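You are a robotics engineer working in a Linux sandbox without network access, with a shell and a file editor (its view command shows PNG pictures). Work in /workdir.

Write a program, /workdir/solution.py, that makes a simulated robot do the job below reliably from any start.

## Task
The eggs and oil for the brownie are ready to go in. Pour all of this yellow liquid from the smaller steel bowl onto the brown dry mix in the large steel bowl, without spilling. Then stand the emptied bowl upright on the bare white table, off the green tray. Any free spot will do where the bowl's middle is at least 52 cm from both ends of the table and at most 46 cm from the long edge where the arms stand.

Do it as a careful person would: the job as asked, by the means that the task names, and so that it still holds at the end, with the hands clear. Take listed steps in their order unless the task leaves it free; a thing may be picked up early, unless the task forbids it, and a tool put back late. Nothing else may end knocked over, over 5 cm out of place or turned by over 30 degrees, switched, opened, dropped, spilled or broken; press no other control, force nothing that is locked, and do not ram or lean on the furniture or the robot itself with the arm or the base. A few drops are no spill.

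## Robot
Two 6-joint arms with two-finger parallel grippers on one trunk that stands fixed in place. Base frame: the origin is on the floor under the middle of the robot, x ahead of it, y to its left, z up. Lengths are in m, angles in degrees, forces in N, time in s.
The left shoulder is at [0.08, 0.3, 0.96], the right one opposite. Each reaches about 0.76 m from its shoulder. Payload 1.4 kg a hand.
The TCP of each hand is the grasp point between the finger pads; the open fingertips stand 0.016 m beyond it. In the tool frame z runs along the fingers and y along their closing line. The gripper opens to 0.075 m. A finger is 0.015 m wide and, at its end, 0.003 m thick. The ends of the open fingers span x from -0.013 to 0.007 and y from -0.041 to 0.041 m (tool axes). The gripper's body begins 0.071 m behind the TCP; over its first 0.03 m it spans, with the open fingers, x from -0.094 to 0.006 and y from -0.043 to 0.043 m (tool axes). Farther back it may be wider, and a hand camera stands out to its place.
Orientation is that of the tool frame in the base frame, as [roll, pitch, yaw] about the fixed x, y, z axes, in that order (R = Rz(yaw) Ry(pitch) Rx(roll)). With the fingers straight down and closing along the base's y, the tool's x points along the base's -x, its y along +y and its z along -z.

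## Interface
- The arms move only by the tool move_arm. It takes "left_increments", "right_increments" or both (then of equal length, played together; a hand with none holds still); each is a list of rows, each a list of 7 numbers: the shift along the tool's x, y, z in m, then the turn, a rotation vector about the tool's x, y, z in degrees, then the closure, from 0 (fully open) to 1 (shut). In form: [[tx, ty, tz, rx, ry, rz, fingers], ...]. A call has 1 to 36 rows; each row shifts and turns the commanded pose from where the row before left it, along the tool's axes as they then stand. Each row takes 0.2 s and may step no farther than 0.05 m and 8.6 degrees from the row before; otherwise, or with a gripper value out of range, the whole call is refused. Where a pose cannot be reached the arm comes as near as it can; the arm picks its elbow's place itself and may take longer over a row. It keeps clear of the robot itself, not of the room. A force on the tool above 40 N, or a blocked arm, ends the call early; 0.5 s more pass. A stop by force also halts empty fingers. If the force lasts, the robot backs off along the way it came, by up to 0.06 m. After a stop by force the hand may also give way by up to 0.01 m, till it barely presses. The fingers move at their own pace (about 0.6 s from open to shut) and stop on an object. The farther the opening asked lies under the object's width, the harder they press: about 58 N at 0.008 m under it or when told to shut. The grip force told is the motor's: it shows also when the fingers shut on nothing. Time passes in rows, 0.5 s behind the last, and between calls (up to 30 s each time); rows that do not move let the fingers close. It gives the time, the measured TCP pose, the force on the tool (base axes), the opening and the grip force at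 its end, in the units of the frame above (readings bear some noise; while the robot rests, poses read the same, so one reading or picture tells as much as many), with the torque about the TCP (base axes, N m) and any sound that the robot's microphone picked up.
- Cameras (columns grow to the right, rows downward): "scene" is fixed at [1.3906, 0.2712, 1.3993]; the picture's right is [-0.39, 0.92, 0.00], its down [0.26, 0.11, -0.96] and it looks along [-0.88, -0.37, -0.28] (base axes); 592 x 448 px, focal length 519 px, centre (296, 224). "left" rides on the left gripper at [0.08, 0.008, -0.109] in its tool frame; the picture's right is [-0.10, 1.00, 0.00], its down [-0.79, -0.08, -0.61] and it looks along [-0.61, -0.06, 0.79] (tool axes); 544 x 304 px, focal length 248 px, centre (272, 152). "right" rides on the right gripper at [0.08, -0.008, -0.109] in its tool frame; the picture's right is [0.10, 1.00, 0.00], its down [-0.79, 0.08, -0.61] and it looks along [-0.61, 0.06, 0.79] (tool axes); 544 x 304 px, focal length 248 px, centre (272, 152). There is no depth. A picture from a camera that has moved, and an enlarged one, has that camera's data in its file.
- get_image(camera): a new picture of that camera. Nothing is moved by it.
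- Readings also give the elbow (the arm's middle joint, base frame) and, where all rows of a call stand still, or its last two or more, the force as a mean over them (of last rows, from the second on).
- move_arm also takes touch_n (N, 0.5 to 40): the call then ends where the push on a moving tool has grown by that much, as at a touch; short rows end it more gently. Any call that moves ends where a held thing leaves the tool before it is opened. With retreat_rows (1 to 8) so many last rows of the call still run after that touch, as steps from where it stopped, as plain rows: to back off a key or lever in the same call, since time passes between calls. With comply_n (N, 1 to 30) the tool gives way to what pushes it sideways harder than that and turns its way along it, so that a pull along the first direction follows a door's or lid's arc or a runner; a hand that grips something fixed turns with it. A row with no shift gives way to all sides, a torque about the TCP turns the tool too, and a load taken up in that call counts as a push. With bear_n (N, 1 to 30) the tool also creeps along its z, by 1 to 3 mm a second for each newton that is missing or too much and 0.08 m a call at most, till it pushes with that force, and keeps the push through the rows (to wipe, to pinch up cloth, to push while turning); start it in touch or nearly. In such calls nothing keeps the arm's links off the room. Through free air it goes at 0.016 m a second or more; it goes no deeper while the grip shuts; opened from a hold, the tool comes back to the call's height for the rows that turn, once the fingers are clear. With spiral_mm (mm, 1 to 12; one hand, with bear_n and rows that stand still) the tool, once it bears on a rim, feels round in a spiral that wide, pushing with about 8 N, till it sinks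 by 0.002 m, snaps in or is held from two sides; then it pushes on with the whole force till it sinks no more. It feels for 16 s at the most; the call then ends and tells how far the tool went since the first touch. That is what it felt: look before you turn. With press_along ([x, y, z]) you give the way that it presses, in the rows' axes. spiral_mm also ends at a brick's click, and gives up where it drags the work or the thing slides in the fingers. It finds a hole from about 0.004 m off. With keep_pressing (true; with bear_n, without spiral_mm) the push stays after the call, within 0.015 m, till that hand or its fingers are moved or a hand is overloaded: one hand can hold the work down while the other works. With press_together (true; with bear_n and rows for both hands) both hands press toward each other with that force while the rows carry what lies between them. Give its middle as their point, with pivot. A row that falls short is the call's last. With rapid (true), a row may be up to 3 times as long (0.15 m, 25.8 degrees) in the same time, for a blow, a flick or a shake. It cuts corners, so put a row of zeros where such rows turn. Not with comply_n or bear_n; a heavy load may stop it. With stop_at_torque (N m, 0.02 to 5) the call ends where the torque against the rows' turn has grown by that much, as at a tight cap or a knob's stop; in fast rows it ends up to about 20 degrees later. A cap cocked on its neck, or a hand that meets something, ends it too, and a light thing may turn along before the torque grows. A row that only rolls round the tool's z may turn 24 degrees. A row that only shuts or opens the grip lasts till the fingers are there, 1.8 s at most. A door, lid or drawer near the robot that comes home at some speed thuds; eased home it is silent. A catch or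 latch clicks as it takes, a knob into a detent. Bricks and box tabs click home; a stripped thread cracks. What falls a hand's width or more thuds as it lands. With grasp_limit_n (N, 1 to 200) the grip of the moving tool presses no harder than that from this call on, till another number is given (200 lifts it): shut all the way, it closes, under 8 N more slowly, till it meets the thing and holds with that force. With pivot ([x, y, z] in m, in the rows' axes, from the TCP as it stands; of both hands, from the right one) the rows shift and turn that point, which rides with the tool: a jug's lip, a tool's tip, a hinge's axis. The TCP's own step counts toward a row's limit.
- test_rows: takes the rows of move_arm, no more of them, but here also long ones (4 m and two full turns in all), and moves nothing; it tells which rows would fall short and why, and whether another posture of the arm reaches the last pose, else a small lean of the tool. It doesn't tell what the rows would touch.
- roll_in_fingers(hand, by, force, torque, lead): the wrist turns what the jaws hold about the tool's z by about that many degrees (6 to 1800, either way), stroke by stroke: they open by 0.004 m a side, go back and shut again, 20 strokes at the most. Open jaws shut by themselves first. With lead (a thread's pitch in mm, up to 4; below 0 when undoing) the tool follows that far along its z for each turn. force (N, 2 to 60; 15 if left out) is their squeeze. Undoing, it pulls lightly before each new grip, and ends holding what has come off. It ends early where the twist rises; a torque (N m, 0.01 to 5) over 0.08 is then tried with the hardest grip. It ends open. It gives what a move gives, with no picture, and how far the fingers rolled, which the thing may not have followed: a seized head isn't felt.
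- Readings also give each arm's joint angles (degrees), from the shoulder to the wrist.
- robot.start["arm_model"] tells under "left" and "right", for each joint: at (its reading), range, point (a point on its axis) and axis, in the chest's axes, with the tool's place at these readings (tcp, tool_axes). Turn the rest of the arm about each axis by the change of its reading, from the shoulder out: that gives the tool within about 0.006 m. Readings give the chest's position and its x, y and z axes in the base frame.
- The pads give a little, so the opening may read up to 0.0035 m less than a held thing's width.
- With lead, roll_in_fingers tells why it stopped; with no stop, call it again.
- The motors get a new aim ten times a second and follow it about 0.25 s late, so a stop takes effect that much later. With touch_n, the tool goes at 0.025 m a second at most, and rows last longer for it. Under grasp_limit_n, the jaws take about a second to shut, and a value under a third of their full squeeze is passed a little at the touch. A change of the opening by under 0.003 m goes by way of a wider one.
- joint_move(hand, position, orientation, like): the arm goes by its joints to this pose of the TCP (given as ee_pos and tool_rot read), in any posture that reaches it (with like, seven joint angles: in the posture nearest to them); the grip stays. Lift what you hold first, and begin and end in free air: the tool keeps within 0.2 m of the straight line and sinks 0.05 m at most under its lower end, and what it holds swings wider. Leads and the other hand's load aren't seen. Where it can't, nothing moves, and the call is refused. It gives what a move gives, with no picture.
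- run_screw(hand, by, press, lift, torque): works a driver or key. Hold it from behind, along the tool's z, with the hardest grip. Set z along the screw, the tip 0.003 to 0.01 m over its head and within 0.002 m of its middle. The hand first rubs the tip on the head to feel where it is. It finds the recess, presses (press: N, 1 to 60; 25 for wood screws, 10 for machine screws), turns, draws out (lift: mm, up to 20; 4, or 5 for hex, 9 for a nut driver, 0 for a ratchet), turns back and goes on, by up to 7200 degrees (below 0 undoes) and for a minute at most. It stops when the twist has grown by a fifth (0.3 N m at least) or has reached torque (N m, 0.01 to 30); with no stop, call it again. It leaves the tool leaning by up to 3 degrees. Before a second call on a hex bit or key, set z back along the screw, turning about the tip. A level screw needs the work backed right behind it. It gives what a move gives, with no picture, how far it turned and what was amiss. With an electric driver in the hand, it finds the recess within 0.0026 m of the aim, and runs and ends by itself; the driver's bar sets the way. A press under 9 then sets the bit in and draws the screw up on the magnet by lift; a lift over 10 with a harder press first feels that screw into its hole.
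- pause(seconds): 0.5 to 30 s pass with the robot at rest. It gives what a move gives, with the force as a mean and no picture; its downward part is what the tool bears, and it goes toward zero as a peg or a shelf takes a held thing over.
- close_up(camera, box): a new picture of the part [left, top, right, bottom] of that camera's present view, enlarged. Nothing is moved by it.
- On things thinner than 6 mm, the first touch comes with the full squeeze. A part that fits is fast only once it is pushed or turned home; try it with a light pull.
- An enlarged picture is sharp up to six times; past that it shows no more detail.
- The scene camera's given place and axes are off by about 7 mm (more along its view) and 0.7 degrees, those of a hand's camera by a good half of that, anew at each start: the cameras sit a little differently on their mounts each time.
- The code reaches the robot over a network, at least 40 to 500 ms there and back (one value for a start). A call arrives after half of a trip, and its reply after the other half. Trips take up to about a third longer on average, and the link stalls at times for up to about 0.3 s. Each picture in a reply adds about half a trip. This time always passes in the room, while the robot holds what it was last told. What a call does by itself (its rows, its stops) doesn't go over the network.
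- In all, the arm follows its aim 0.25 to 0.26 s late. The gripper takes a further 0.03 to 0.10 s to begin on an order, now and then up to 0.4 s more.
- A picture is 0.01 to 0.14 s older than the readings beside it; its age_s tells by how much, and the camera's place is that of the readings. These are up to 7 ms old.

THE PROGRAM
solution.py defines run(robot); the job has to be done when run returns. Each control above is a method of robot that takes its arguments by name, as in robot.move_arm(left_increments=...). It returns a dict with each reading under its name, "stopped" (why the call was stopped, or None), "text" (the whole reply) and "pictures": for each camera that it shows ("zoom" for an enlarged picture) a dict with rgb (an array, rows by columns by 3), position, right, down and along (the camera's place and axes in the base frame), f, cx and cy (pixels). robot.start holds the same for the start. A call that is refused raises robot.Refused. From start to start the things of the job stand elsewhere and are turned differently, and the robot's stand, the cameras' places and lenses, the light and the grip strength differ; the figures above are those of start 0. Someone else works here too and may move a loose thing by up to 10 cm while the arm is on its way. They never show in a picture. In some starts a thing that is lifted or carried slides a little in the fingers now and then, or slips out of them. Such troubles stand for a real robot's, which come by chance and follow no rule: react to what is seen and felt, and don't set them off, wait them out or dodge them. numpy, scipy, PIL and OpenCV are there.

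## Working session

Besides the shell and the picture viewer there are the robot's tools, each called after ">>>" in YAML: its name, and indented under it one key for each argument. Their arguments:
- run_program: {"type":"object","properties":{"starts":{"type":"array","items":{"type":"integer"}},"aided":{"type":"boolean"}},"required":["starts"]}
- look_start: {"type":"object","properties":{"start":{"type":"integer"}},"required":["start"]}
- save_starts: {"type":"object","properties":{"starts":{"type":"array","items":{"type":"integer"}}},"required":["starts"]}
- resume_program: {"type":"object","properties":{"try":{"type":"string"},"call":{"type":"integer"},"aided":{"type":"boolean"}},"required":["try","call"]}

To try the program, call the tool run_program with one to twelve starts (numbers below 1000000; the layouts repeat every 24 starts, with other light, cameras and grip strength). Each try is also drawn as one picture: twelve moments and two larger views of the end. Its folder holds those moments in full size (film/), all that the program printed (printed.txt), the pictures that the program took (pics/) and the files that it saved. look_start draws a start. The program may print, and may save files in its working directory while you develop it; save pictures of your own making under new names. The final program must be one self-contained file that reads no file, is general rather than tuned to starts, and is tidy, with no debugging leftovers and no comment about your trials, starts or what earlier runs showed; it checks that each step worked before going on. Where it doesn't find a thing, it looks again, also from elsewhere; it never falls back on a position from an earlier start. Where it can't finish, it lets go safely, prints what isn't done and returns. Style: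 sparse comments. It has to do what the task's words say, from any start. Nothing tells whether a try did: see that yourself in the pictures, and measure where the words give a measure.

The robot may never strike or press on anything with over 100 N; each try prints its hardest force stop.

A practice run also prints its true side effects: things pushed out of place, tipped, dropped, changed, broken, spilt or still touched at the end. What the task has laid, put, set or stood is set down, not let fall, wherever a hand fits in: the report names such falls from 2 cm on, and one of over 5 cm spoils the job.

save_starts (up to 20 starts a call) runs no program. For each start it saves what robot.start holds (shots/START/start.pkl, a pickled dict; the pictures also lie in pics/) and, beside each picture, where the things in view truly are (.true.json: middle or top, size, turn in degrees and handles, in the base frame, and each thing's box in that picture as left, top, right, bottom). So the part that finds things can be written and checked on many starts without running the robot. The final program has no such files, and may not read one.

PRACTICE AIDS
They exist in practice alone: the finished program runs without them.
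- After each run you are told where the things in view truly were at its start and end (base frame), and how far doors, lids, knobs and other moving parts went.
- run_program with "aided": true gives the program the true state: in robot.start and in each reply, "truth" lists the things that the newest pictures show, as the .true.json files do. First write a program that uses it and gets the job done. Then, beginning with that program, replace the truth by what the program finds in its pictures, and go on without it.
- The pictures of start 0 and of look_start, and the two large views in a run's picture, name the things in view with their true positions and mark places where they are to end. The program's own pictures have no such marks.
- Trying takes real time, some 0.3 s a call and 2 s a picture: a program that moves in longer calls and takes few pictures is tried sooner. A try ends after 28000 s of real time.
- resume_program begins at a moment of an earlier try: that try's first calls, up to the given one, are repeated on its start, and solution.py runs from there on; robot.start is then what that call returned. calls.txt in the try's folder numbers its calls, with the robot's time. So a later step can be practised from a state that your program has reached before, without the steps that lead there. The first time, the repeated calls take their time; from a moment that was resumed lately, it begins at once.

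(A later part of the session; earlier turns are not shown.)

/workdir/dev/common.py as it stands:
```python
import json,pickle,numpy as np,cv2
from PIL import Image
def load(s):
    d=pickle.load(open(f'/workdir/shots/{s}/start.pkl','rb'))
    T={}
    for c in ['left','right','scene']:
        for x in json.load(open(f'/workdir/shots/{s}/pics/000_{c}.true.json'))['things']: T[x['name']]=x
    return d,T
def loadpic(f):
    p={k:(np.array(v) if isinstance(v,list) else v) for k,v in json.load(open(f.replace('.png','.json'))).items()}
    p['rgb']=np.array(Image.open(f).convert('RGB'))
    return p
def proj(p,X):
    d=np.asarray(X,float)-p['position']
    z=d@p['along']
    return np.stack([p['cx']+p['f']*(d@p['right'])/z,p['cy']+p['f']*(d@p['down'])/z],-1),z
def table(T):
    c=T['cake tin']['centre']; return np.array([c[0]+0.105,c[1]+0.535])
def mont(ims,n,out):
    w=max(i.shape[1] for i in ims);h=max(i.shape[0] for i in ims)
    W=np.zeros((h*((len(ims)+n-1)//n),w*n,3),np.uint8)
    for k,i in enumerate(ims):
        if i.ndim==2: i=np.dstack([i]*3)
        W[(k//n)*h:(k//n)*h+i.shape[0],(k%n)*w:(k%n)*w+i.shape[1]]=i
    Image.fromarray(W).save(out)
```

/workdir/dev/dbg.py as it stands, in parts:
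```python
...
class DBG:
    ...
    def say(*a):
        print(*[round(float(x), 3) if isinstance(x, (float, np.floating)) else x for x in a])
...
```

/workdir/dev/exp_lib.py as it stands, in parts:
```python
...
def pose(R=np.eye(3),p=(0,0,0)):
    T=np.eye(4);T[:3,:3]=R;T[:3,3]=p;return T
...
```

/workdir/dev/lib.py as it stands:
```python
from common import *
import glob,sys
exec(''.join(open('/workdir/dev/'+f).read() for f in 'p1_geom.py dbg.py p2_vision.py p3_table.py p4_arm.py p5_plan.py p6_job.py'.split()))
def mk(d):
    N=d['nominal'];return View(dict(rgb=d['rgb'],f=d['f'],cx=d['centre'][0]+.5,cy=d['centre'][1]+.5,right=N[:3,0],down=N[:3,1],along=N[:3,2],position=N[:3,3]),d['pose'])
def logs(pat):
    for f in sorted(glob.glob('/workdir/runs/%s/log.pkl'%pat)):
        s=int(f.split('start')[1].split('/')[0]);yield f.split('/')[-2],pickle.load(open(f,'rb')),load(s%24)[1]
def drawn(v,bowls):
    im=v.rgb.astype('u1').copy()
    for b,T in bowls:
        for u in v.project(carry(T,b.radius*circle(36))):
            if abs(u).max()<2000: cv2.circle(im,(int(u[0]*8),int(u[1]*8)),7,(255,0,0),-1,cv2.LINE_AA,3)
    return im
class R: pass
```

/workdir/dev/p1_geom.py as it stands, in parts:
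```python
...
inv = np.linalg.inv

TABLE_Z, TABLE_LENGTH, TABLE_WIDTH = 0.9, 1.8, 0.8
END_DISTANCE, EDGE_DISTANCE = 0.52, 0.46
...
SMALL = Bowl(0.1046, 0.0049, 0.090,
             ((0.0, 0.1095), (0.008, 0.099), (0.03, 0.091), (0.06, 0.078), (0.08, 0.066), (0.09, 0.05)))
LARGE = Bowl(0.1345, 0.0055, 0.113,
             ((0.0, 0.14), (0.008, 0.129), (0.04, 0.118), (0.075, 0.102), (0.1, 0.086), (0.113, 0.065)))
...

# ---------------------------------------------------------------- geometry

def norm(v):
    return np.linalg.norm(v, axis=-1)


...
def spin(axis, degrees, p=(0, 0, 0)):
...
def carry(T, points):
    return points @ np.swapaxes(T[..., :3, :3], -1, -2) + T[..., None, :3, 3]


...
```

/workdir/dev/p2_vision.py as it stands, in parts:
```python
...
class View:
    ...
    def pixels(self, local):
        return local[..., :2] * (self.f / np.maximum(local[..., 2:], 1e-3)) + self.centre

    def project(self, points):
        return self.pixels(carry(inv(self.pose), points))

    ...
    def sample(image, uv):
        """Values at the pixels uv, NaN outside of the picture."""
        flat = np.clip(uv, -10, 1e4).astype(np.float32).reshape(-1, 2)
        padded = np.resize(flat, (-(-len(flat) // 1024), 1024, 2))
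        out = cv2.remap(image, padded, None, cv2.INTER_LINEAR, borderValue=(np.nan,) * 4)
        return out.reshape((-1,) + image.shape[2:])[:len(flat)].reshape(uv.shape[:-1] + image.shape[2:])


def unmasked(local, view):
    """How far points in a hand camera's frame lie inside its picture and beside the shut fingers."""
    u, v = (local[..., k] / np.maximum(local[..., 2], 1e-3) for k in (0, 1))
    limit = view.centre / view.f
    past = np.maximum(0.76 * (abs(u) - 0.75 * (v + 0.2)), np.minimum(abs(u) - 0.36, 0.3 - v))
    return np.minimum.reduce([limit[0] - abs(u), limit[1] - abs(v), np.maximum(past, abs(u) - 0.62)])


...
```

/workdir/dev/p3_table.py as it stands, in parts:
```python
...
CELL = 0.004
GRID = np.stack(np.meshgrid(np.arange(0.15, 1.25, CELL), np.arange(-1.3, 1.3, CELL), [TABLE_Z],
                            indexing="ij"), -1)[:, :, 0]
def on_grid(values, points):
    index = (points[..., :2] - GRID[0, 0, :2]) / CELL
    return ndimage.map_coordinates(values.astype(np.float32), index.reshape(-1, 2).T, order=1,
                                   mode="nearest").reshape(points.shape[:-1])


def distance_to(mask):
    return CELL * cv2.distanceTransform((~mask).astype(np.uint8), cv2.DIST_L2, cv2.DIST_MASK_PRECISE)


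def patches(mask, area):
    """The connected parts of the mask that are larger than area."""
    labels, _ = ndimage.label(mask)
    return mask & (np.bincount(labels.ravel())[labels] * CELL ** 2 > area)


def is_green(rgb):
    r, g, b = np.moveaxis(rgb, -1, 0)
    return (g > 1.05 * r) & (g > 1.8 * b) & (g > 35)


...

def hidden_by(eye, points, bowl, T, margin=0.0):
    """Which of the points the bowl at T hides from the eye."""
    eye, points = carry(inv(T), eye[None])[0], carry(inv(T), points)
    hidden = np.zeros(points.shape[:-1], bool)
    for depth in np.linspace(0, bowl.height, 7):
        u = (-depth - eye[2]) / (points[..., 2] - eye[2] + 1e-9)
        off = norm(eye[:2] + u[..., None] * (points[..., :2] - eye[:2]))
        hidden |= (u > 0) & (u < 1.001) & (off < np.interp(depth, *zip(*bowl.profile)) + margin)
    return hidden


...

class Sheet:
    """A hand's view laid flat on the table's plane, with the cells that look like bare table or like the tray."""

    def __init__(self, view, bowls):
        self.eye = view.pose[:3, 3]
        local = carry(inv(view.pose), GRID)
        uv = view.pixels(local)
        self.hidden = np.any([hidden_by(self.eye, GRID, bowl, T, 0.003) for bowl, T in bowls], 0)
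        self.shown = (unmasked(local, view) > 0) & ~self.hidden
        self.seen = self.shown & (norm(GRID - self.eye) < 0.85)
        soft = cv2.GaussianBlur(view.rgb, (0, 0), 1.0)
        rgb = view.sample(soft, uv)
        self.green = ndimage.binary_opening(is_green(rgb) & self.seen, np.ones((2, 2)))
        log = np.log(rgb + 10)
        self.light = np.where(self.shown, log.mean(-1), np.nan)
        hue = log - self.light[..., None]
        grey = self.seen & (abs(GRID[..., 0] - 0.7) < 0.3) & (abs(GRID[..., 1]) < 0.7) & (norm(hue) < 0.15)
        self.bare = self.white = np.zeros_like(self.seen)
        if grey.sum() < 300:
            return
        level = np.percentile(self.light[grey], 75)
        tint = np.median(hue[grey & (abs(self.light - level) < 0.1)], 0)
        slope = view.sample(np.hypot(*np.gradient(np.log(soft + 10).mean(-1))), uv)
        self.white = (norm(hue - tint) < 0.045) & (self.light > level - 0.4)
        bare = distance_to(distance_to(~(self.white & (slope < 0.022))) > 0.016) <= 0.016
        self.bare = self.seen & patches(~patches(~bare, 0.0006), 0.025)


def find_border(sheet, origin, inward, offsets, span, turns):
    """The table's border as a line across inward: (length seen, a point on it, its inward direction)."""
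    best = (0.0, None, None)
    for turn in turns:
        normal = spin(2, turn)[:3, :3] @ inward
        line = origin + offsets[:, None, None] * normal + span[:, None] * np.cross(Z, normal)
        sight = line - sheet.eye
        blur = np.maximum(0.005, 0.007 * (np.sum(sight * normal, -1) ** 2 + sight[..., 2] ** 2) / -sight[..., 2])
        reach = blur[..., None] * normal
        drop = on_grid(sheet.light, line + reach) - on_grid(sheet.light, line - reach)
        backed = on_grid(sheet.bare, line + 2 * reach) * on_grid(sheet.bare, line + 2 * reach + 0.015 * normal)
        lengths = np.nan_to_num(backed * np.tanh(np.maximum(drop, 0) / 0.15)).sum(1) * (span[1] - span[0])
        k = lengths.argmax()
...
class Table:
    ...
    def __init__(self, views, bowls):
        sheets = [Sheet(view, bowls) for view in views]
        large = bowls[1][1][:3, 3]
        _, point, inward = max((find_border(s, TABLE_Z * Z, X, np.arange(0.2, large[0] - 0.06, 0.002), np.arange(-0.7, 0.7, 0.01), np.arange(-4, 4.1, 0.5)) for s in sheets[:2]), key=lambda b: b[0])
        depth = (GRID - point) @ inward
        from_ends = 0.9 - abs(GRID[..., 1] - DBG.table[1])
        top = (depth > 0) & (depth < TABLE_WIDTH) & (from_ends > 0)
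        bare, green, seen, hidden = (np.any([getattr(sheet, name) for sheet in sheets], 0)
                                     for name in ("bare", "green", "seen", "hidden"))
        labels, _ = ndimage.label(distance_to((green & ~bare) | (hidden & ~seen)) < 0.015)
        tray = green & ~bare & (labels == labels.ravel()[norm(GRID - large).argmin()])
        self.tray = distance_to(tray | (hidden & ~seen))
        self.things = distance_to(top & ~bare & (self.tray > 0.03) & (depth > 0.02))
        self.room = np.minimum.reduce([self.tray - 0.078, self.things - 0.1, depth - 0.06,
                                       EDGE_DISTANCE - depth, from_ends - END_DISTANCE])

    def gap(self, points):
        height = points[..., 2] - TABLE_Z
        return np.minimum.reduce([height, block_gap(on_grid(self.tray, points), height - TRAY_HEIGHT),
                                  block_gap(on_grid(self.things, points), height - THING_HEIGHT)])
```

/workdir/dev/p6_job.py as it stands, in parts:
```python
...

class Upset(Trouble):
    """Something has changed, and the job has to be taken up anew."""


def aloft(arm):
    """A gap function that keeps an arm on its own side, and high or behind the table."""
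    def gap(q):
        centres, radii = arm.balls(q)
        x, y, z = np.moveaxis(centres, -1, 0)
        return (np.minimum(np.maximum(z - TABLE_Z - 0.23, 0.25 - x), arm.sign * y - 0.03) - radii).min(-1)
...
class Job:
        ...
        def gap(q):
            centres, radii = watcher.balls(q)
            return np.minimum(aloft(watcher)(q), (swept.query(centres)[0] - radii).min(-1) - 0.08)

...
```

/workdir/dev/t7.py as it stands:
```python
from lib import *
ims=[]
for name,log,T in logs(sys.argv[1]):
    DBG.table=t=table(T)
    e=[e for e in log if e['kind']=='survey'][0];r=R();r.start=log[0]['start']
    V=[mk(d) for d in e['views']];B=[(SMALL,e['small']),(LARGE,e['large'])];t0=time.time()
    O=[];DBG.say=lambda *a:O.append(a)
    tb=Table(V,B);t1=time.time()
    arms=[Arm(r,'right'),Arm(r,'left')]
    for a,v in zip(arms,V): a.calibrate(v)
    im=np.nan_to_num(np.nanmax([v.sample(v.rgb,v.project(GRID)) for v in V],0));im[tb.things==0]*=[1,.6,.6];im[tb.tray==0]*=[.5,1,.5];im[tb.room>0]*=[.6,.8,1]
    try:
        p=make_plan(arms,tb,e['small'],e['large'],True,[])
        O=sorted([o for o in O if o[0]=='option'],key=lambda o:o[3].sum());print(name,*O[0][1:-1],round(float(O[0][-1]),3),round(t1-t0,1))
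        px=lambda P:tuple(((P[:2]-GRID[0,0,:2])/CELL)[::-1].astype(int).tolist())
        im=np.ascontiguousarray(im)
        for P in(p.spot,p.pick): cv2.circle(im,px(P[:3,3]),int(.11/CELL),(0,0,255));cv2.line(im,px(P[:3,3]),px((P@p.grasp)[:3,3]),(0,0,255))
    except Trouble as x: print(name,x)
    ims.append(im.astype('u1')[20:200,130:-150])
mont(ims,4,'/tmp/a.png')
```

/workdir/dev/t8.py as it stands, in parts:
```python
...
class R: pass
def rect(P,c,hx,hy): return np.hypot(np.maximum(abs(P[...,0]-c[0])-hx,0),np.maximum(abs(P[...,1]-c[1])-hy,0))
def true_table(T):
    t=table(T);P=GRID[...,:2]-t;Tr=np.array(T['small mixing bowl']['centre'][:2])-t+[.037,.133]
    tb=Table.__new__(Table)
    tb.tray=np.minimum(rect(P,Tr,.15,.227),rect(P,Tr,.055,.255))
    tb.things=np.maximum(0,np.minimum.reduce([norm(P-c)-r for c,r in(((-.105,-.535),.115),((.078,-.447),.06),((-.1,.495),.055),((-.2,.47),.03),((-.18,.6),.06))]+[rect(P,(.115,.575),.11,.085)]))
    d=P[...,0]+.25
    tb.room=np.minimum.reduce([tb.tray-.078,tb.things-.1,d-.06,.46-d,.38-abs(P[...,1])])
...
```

View /tmp/a.png

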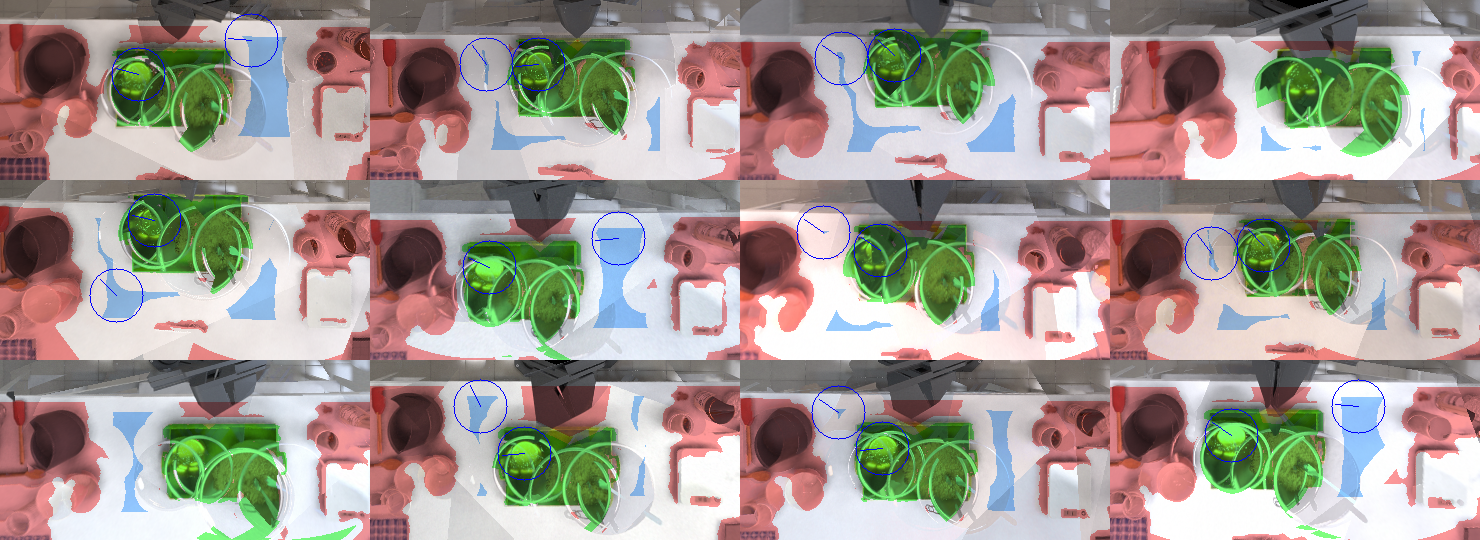

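View /tmp/b.png

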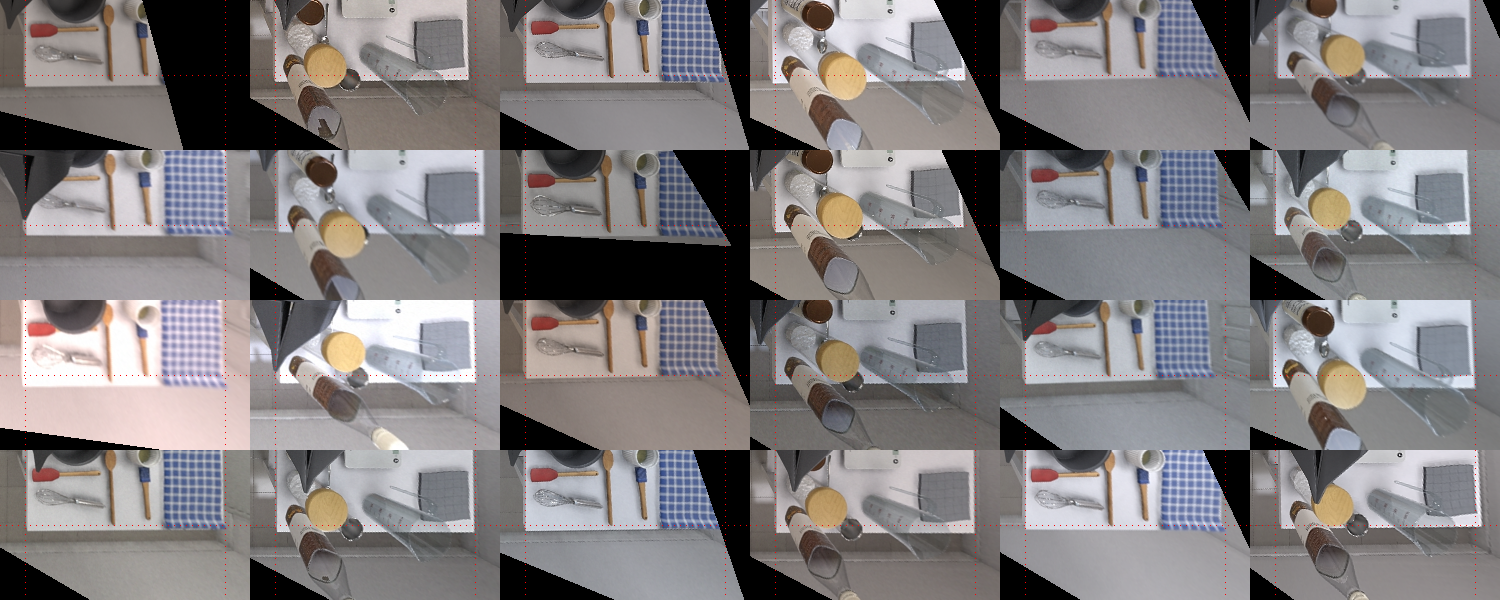

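```bash
cd /workdir/dev && python3 - <<'E'
s=open('p2_vision.py').read()
s=s.replace("np.maximum(0.76 * (abs(u) - 0.75 * (v + 0.2)), np.minimum(abs(u) - 0.36, 0.3 - v))","np.minimum(0.85 * (abs(u) - 0.6 * (v + 0.21)), 0.36 - v)")
open('p2_vision.py','w').write(s)
s=open('p1_geom.py').read()
s=s.replace("0.9, 1.8, 0.8","0.9, 1.85, 0.8")
open('p1_geom.py','w').write(s)
s=open('p3_table.py').read()
a=s.index('class Sheet:');b=s.index('    def gap(self, points)')
s=s[:a]+'''class Sheet:
    """A hand's view laid flat on the table's plane, with the cells that look like bare table or like the tray."""

    def __init__(self, view, bowls):
        eye, local = view.pose[:3, 3], carry(inv(view.pose), GRID)
        soft = cv2.GaussianBlur(view.rgb, (0, 0), 1.0)
        slope = np.hypot(*np.gradient(np.log(soft + 10).mean(-1)))
        flat = view.sample(np.dstack([soft, slope]), view.pixels(local))
        flat[np.any([hidden_by(eye, GRID, *item) for item in bowls], 0)] = np.nan
        rgb, slope = flat[..., :3], flat[..., 3]
        close = np.isfinite(slope) & (norm(local) < 0.85)
        self.seen = close & (unmasked(local, view) > 0)
        self.green = patches(close & is_green(rgb), 0.0003)
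        self.light = np.log(rgb + 10).mean(-1)
        hue = np.log(rgb + 10) - self.light[..., None]
        grey = self.seen & (abs(GRID[..., 0] - 0.7) < 0.3) & (abs(GRID[..., 1]) < 0.7) & (norm(hue) < 0.2)
        self.bare = self.white = np.zeros_like(close)
        if grey.sum() > 300:
            level = np.percentile(self.light[grey], 75)
            tint = np.median(hue[grey & (abs(self.light - level) < 0.1)], 0)
            self.white = (norm(hue - tint) < 0.05) & (self.light > level - 0.4)
            plain = distance_to(distance_to(~(self.white & (slope < 0.022))) > 0.016) <= 0.016
            self.bare = close & patches(~patches(~plain, 0.0006), 0.025)


def border_lengths(sheets, inward, offsets):
    """How much of each line across inward shows as a step from the white table down to something darker."""
    lines = offsets[:, None, None] * inward + np.arange(-1.2, 1.2, 0.015)[:, None] * np.cross(Z, inward)
    lengths = 0
    for sheet in sheets:
        drop = on_grid(sheet.light, lines + 0.008 * inward) - on_grid(sheet.light, lines - 0.008 * inward)
        backed = on_grid(sheet.white, lines + 0.008 * inward) * on_grid(sheet.white, lines + 0.028 * inward)
        lengths = lengths + 0.015 * np.nansum(backed * np.tanh((np.maximum(drop, 0) / 0.12) ** 2), 1)
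    return ndimage.gaussian_filter1d(lengths, 0.008 / abs(offsets[1] - offsets[0]))


class Table:
    """Maps of the distance from low and from taller things, and of the room to stand the small bowl."""

    def __init__(self, views, bowls):
        sheets = [Sheet(view, bowls) for view in views]
        turns = spin(2, np.arange(-5, 5.1, 1))[:, :3, :3]
        offsets = np.arange(0.18, min(T[0, 3] for _, T in bowls) - 0.03, CELL)
        edges = np.array([border_lengths(sheets, R[:, 0], offsets) for R in turns])
        i, j = np.unravel_index(edges.argmax(), edges.shape)
        across, along, _ = turns[i].T
        middles = np.arange(-0.3, 0.3, CELL)
        ends = sum(ndimage.gaussian_filter1d(border_lengths(sheets, k * along, k * middles - TABLE_LENGTH / 2), 3)
                   for k in (-1, 1))
        DBG.say("table", offsets[j], i - 5, edges.max(), "middle", middles[ends.argmax()], ends.max(), ends[abs(middles - middles[ends.argmax()]) > 0.05].max())  # DBG
        if edges.max() < 0.3 or ends.max() < 0.12:
            raise Upset("the table's edge and ends weren't found")
        depth = GRID @ across - offsets[j]
        from_ends = TABLE_LENGTH / 2 - abs(GRID @ along - middles[ends.argmax()])
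        bare, green, seen = (np.any([getattr(s, name) for s in sheets], 0) for name in ("bare", "green", "seen"))
        covered = ~bare & (depth > 0.03) & (from_ends > 0)
        low = (green & ~bare) | (covered & ~seen)
        self.low = distance_to(low)
        self.tall = distance_to(patches(covered & (self.low > 0.03), 0.0008))
        self.room = np.minimum.reduce([self.low - 0.078, self.tall - 0.09, depth - 0.06,
                                       EDGE_DISTANCE - 0.015 - depth, from_ends - END_DISTANCE - 0.025])

'''+s[b:].replace('self.tray','self.low').replace('self.things','self.tall')
s=s.replace("def hidden_by(eye, points, bowl, T, margin=0.0)","def hidden_by(eye, points, bowl, T)").replace("+ margin","+ 0.003")
open('p3_table.py','w').write(s)
s=open('p6_job.py').read()
u='''class Upset(Trouble):
    """Something has changed, and the job has to be taken up anew."""


'''
s=s.replace(u,'');open('p6_job.py','w').write(s)
s=open('p1_geom.py').read()
s=s.replace('''# ---------------------------------------------------------------- geometry''',u+'''# ---------------------------------------------------------------- geometry''');open('p1_geom.py','w').write(s)
s=open('t7.py').read()
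s=s.replace("    arms=[","    off=e['large'][:2,3]-T['large mixing bowl']['centre'][:2];o=O[0];print(name,'edge %+d turn %d len %.2f | mid %+d %.2f/%.2f'%((o[1]-t[0]-off[0]+.26)*1000,o[2],o[3],(o[5]-t[1]-off[1]+.55*np.radians(o[2]))*1000,o[6],o[7]))\n    arms=[")
s=s.replace("print(name,*O[0]","print('    ',*O[0]").replace("round(t1-t0,1))","'true',clearance(T,p.spot[:2,3]-off))")
open('t7.py','w').write(s)
open('lib.py','a').write('''
def rect(P,c,hx,hy): return np.hypot(np.maximum(abs(P[...,0]-c[0])-hx,0),np.maximum(abs(P[...,1]-c[1])-hy,0))
def clearance(T,xy):
    t=table(T);P=np.array(xy[:2])-t;Tr=np.array(T['small mixing bowl']['centre'][:2])-t+[.037,.133]
    d=dict(tray=min(rect(P,Tr,.145,.222),rect(P,Tr,.05,.2485))-.078,tin=norm(P-[-.105,-.535])-.202,cereal=norm(P-[.078,-.447])-.158,nut=norm(P-[-.1,.495])-.13,near=P[0]+.21,far=.2-P[0],end=.4-abs(P[1]),large=norm(P-Tr-[.003,.112])-.243)
    return {k:int(v*1000) for k,v in sorted(d.items(),key=lambda x:x[1])[:3]}
''')
E
python3 -W ignore t7.py '010*'
```

```text
010_start25 edge +3 turn 0 len 1.91 | mid -11 0.60/0.23Traceback (most recent call last):
  File "/workdir/dev/t7.py", line 12, in <module>
    im=np.nan_to_num(np.nanmax([v.sample(v.rgb,v.project(GRID)) for v in V],0));im[tb.things==0]*=[1,.6,.6];im[tb.tray==0]*=[.5,1,.5];im[tb.room>0]*=[.6,.8,1]
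                                                                                   ^^^^^^^^^
AttributeError: 'Table' object has no attribute 'things'
```

View /tmp/a.png

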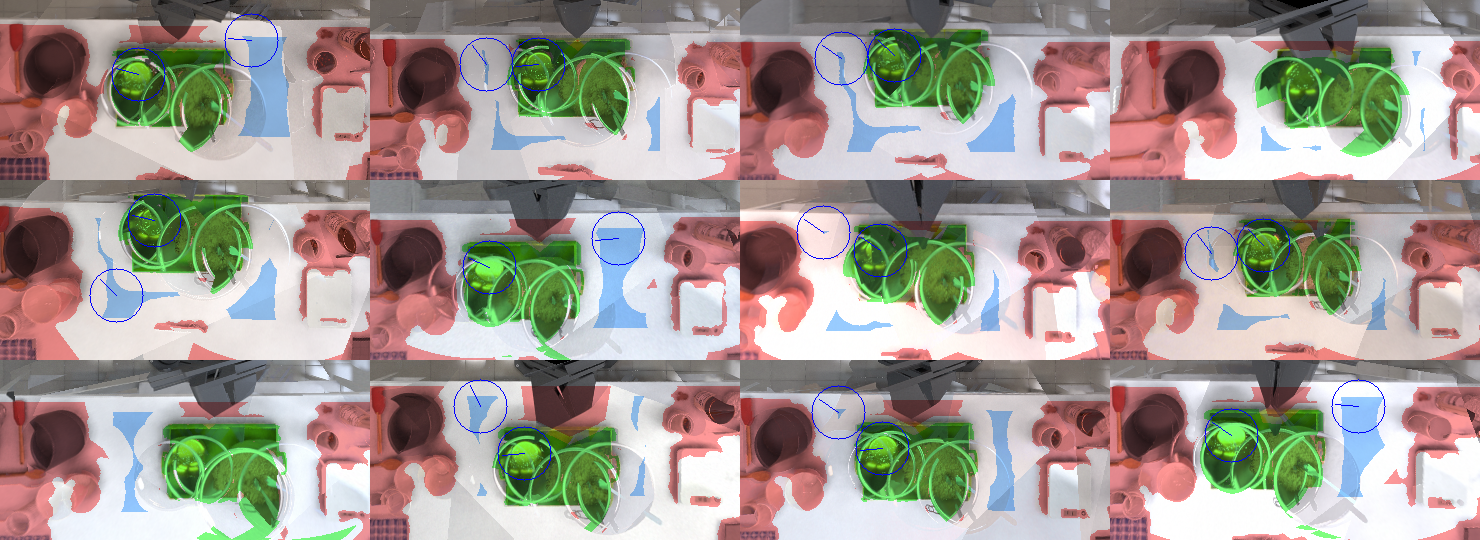

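```bash
cd /workdir/dev && sed -i 's/tb.things/tb.tall/g;s/tb.tray/tb.low/g' t7.py t8.py && time python3 -W ignore t7.py '010*'; grep -E "scene|viewp" ../runs/010_start31/printed.txt
```

```text
010_start25 edge +3 turn 0 len 1.91 | mid -11 0.60/0.23
     right 42 [0.284 0.127 0.873] -120.0 [-120  110  160] [0.39  0.224] -100.0 0.02 true {'tray': 21, 'large': 27, 'near': 35}
010_start26 edge +1 turn 0 len 1.63 | mid -4 0.41/0.37
     right 54 [0.084 0.055 0.367] -130.0 [-135  110  120] [ 0.45  -0.316] -130.0 0.024 true {'tray': 19, 'tin': 22, 'near': 37}
010_start27 edge +6 turn 0 len 1.48 | mid -13 0.54/0.26
     right 54 [0.117 0.022 0.529] -130.0 [-135  130  140] [ 0.558 -0.364] -150.0 0.019 true {'tray': 10, 'tin': 22, 'cereal': 42}
010_start31 edge +5 turn 0 len 1.34 | mid -7 0.81/0.43
     left 54 [0.15  0.007 1.297] -170.0 [-150   80   80] [0.438 0.464] -130.0 0.006 true {'large': 16, 'near': 21, 'nut': 31}
010_start34 edge -1 turn 0 len 1.50 | mid -211 0.37/0.29
     right 54 [0.227 0.012 0.325] -110.0 [-150  120  130] [ 0.678 -0.328] -140.0 0.035 true {'cereal': 14, 'tray': 48, 'far': 99}
010_start35 edge +3 turn 0 len 2.21 | mid -1 0.52/0.37
     right 54 [0.112 0.029 0.338] -120.0 [-135   90  110] [0.462 0.188] -100.0 0.039 true {'large': 46, 'tray': 55, 'near': 55}
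010_start36 edge +9 turn -1 len 1.12 | mid +340 0.54/0.49
010_start36 neither arm can reach through the whole job
010_start37 edge +5 turn 0 len 1.99 | mid +9 0.64/0.38
     right 54 [0.085 0.027 0.373] -130.0 [-135  110  130] [ 0.45  -0.376] -130.0 0.023 true {'tin': 20, 'tray': 21, 'near': 41}
010_start41 edge +2 turn 0 len 2.35 | mid -2 0.67/0.55
     left 54 [0.208 0.023 0.703] -170.0 [-135   70   90] [ 0.45  -0.208] 160.0 0.02 true {'tray': 20, 'near': 34, 'tin': 126}
010_start42 edge +6 turn 0 len 1.56 | mid +2 0.62/0.56
     right 54 [0.101 0.265 0.164] -120.0 [-135  100  120] [ 0.426 -0.352] -130.0 0.042 true {'tin': 34, 'tray': 44, 'near': 66}
010_start45 edge +2 turn 0 len 2.14 | mid +4 0.68/0.50
     right 54 [0.132 0.067 0.747] -120.0 [-135  100  110] [ 0.438 -0.388] -130.0 0.013 true {'tin': 12, 'tray': 18, 'near': 26}
010_start46 edge +6 turn -1 len 1.85 | mid -262 0.53/0.51
010_start46 no free spot was seen on the table
scene [ 0.527 -0.359  0.988] 0.598 [0.558 0.239 1.009] 0.897
viewpoint right [ 0.256 -0.266  1.371] 4.444 [  47.  -26.   91.   69.  -47. -110.]
viewpoint left [0.26  0.24  1.364] 4.261 [-51. -24.  92.  70.  49. 110.]
real	0m47.664s
user	0m27.066s
sys	0m0.819s
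```

```bash
cd /workdir/dev && cat > t9.py <<'E'
from lib import *
import os
# cache of sheets for end tests
out={}
for name,log,T in list(logs('010*'))+list(logs('009*')):
    e=[e for e in log if e['kind']=='survey'][0];t=table(T)+e['large'][:2,3]-T['large mixing bowl']['centre'][:2]
    V=[mk(d) for d in e['views']];B=[(SMALL,e['small']),(LARGE,e['large'])]
    S=[Sheet(v,B) for v in V]
    for s,v in zip(S,V):
        lg=np.log(v.sample(cv2.GaussianBlur(v.rgb,(0,0),1),v.project(GRID))+10);h=lg-lg.mean(-1)[...,None];s.col=norm(h-np.nanmedian(h[s.white],0))
    mids=np.arange(-.3,.3,CELL);o=[]
    for beyond,kc,comb in(([.008,.04,.08,.12,.16,.2,.24],0,'sum'),([.008,.04,.08,.12,.16,.2,.24],3,'sum'),([.008,.04,.08,.12],3,'sum'),([.008,.04,.08,.12,.16,.2,.24],3,'max')):
        tot=0
        for k in(-1,1):
            n=k*Y;lines=(k*mids-.925)[:,None,None]*n+(t[0]-.26+np.arange(0,.8,.015))[:,None]*X
            L=[]
            for s in S:
                g=s.light+kc*np.maximum(0,s.col-.06)*3
                drop=on_grid(s.light,lines+.008*n)-np.maximum(on_grid(g,lines-.008*n),np.nanmax([on_grid(g,lines-b*n) for b in beyond],0))
                back=on_grid(s.white,lines+.008*n)*on_grid(s.white,lines+.028*n)
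                L.append(ndimage.gaussian_filter1d(.015*np.nansum(back*np.tanh((np.maximum(drop,0)/.1)**2),1),3.6))
            tot=tot+(np.sum(L,0) if comb=='sum' else np.max(L,0))
        ok=abs(mids-t[1])<.05
        o.append('%+4d %.2f/%.2f'%((mids[tot.argmax()]-t[1])*1000,tot[ok].max(),tot[~ok].max()))
    print(name,' | '.join(o))
E
python3 -W ignore t9.py
```

```text
010_start25   -7 0.60/0.07 |   -7 0.58/0.07 |   -7 0.60/0.16 |  -11 0.44/0.06
010_start26   +0 0.36/0.13 |   +0 0.34/0.10 |   +0 0.36/0.25 |   +0 0.32/0.08
010_start27  -13 0.49/0.25 |  -13 0.48/0.09 |  -13 0.51/0.13 |   -9 0.35/0.06
010_start31   -7 0.76/0.23 |   -7 0.76/0.21 |   -7 0.78/0.39 |   -3 0.39/0.11
010_start34  -11 0.28/0.24 |  -11 0.26/0.06 |  -11 0.28/0.07 |  -15 0.25/0.04
010_start35   +2 0.49/0.32 |   +2 0.49/0.07 |   -1 0.52/0.27 |   +2 0.45/0.06
010_start36  -10 0.52/0.49 |   -6 0.33/0.10 |   -2 0.37/0.12 |   -2 0.28/0.07
010_start37   +9 0.60/0.24 |   +9 0.56/0.17 |   +9 0.59/0.33 |  +13 0.36/0.13
010_start41   -2 0.56/0.28 |   -2 0.54/0.25 |   -2 0.58/0.39 |   -6 0.49/0.16
010_start42   +2 0.58/0.46 |   +2 0.58/0.19 |   +2 0.60/0.36 |   +2 0.45/0.16
010_start45   +4 0.66/0.43 |   +4 0.66/0.06 |   +4 0.67/0.18 |   +4 0.47/0.05
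010_start46   -8 0.41/0.32 |   -8 0.41/0.10 |   -8 0.45/0.15 |   -8 0.36/0.06
009_start0   +5 0.55/0.38 |   +5 0.55/0.11 |   +5 0.57/0.26 |   +9 0.42/0.07
```

```bash
cd /workdir/dev && cat > t10.py <<'E'
from lib import *
ims=[]
for name,log,T in logs('010*'):
    for e in log:
        if e['kind']=='draw' and e['tag']=='at':
            ims.append(drawn(mk(e['views'][0]),[(SMALL,e['bowls'][0][1])])[20:250,150:450])
mont(ims,5,'/tmp/a.png')
E
python3 t10.py; grep -h "^yellow" ../runs/010*/printed.txt | cut -c1-90; for d in ../runs/010*; do grep "refresh S" $d/printed.txt | tail -1; done
```

```text
yellow 0.823 0.914 0.842 nan nan nan brown 0.992 0.992 nan nan 0.952 nan
yellow 0.935 0.854 nan nan nan nan brown 0.983 0.991 nan nan 0.991 nan
yellow 0.718 0.83 nan nan nan nan brown 0.982 0.976 nan nan nan nan
yellow nan 0.784 nan nan nan nan brown 0.974 0.984 nan nan nan nan
yellow 0.75 0.978 nan nan nan nan brown 0.985 0.964 nan nan nan nan
yellow 0.308 0.78 0.385 nan nan nan brown 0.99 0.991 0.955 nan nan nan
yellow nan 0.608 nan nan nan nan brown 0.991 0.992 0.97 nan nan nan
yellow 0.876 0.948 nan nan nan nan brown 0.982 0.982 nan nan nan nan
yellow 0.8 0.676 nan nan 0.885 nan brown 0.969 0.991 nan nan 0.99 nan
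yellow 0.875 0.731 nan nan nan nan brown 0.983 0.992 nan nan 1.0 nan
yellow 0.88 0.768 0.814 nan nan nan brown 0.991 0.992 nan nan nan nan
yellow 0.31 0.818 0.357 nan nan nan brown 0.99 0.991 0.984 nan nan nan
     30 refresh S d [ 0. -8. -0.] 1.0 sc 0.60 [0.66 0.54] TRUE-this [-1.  7.  0.] tilt 0/1
     32 refresh S d [-1. -2. -1.] 1.1 sc 0.81 [0.71 0.91] TRUE-this [0. 1. 1.] tilt 0/1
     32 refresh S d [-0. -4.  0.] 1.3 sc 0.66 [0.7  0.62] TRUE-this [-1.  3. -0.] tilt 0/1
     30 refresh S d [-0.  2.  0.] 0.7 sc 0.76 [0.68 0.85] TRUE-this [ 0. -3. -0.] tilt 0/1
     32 refresh S d [-1. -0.  1.] 0.2 sc 0.77 [0.68 0.86] TRUE-this [-1.  0. -1.] tilt 0/0
     32 refresh S d [-1. -3.  2.] 1.6 sc 0.59 [0.65 0.54] TRUE-this [ 1.  2. -2.] tilt 0/2
     32 refresh S d [ 4. -4.  1.] 1.4 sc 0.80 [0.68 0.92] TRUE-this [-6.  3. -1.] tilt 0/1
     30 refresh S d [ 0. -4.  2.] 1.0 sc 0.70 [0.74 0.66] TRUE-this [ 0.  3. -2.] tilt 0/1
     32 refresh S d [ 1. -4.  1.] 1.2 sc 0.65 [0.71 0.58] TRUE-this [-2.  3. -1.] tilt 0/1
     30 refresh S d [-1. -5. -1.] 1.5 sc 0.64 [0.65 0.63] TRUE-this [2. 4. 1.] tilt 0/2
```

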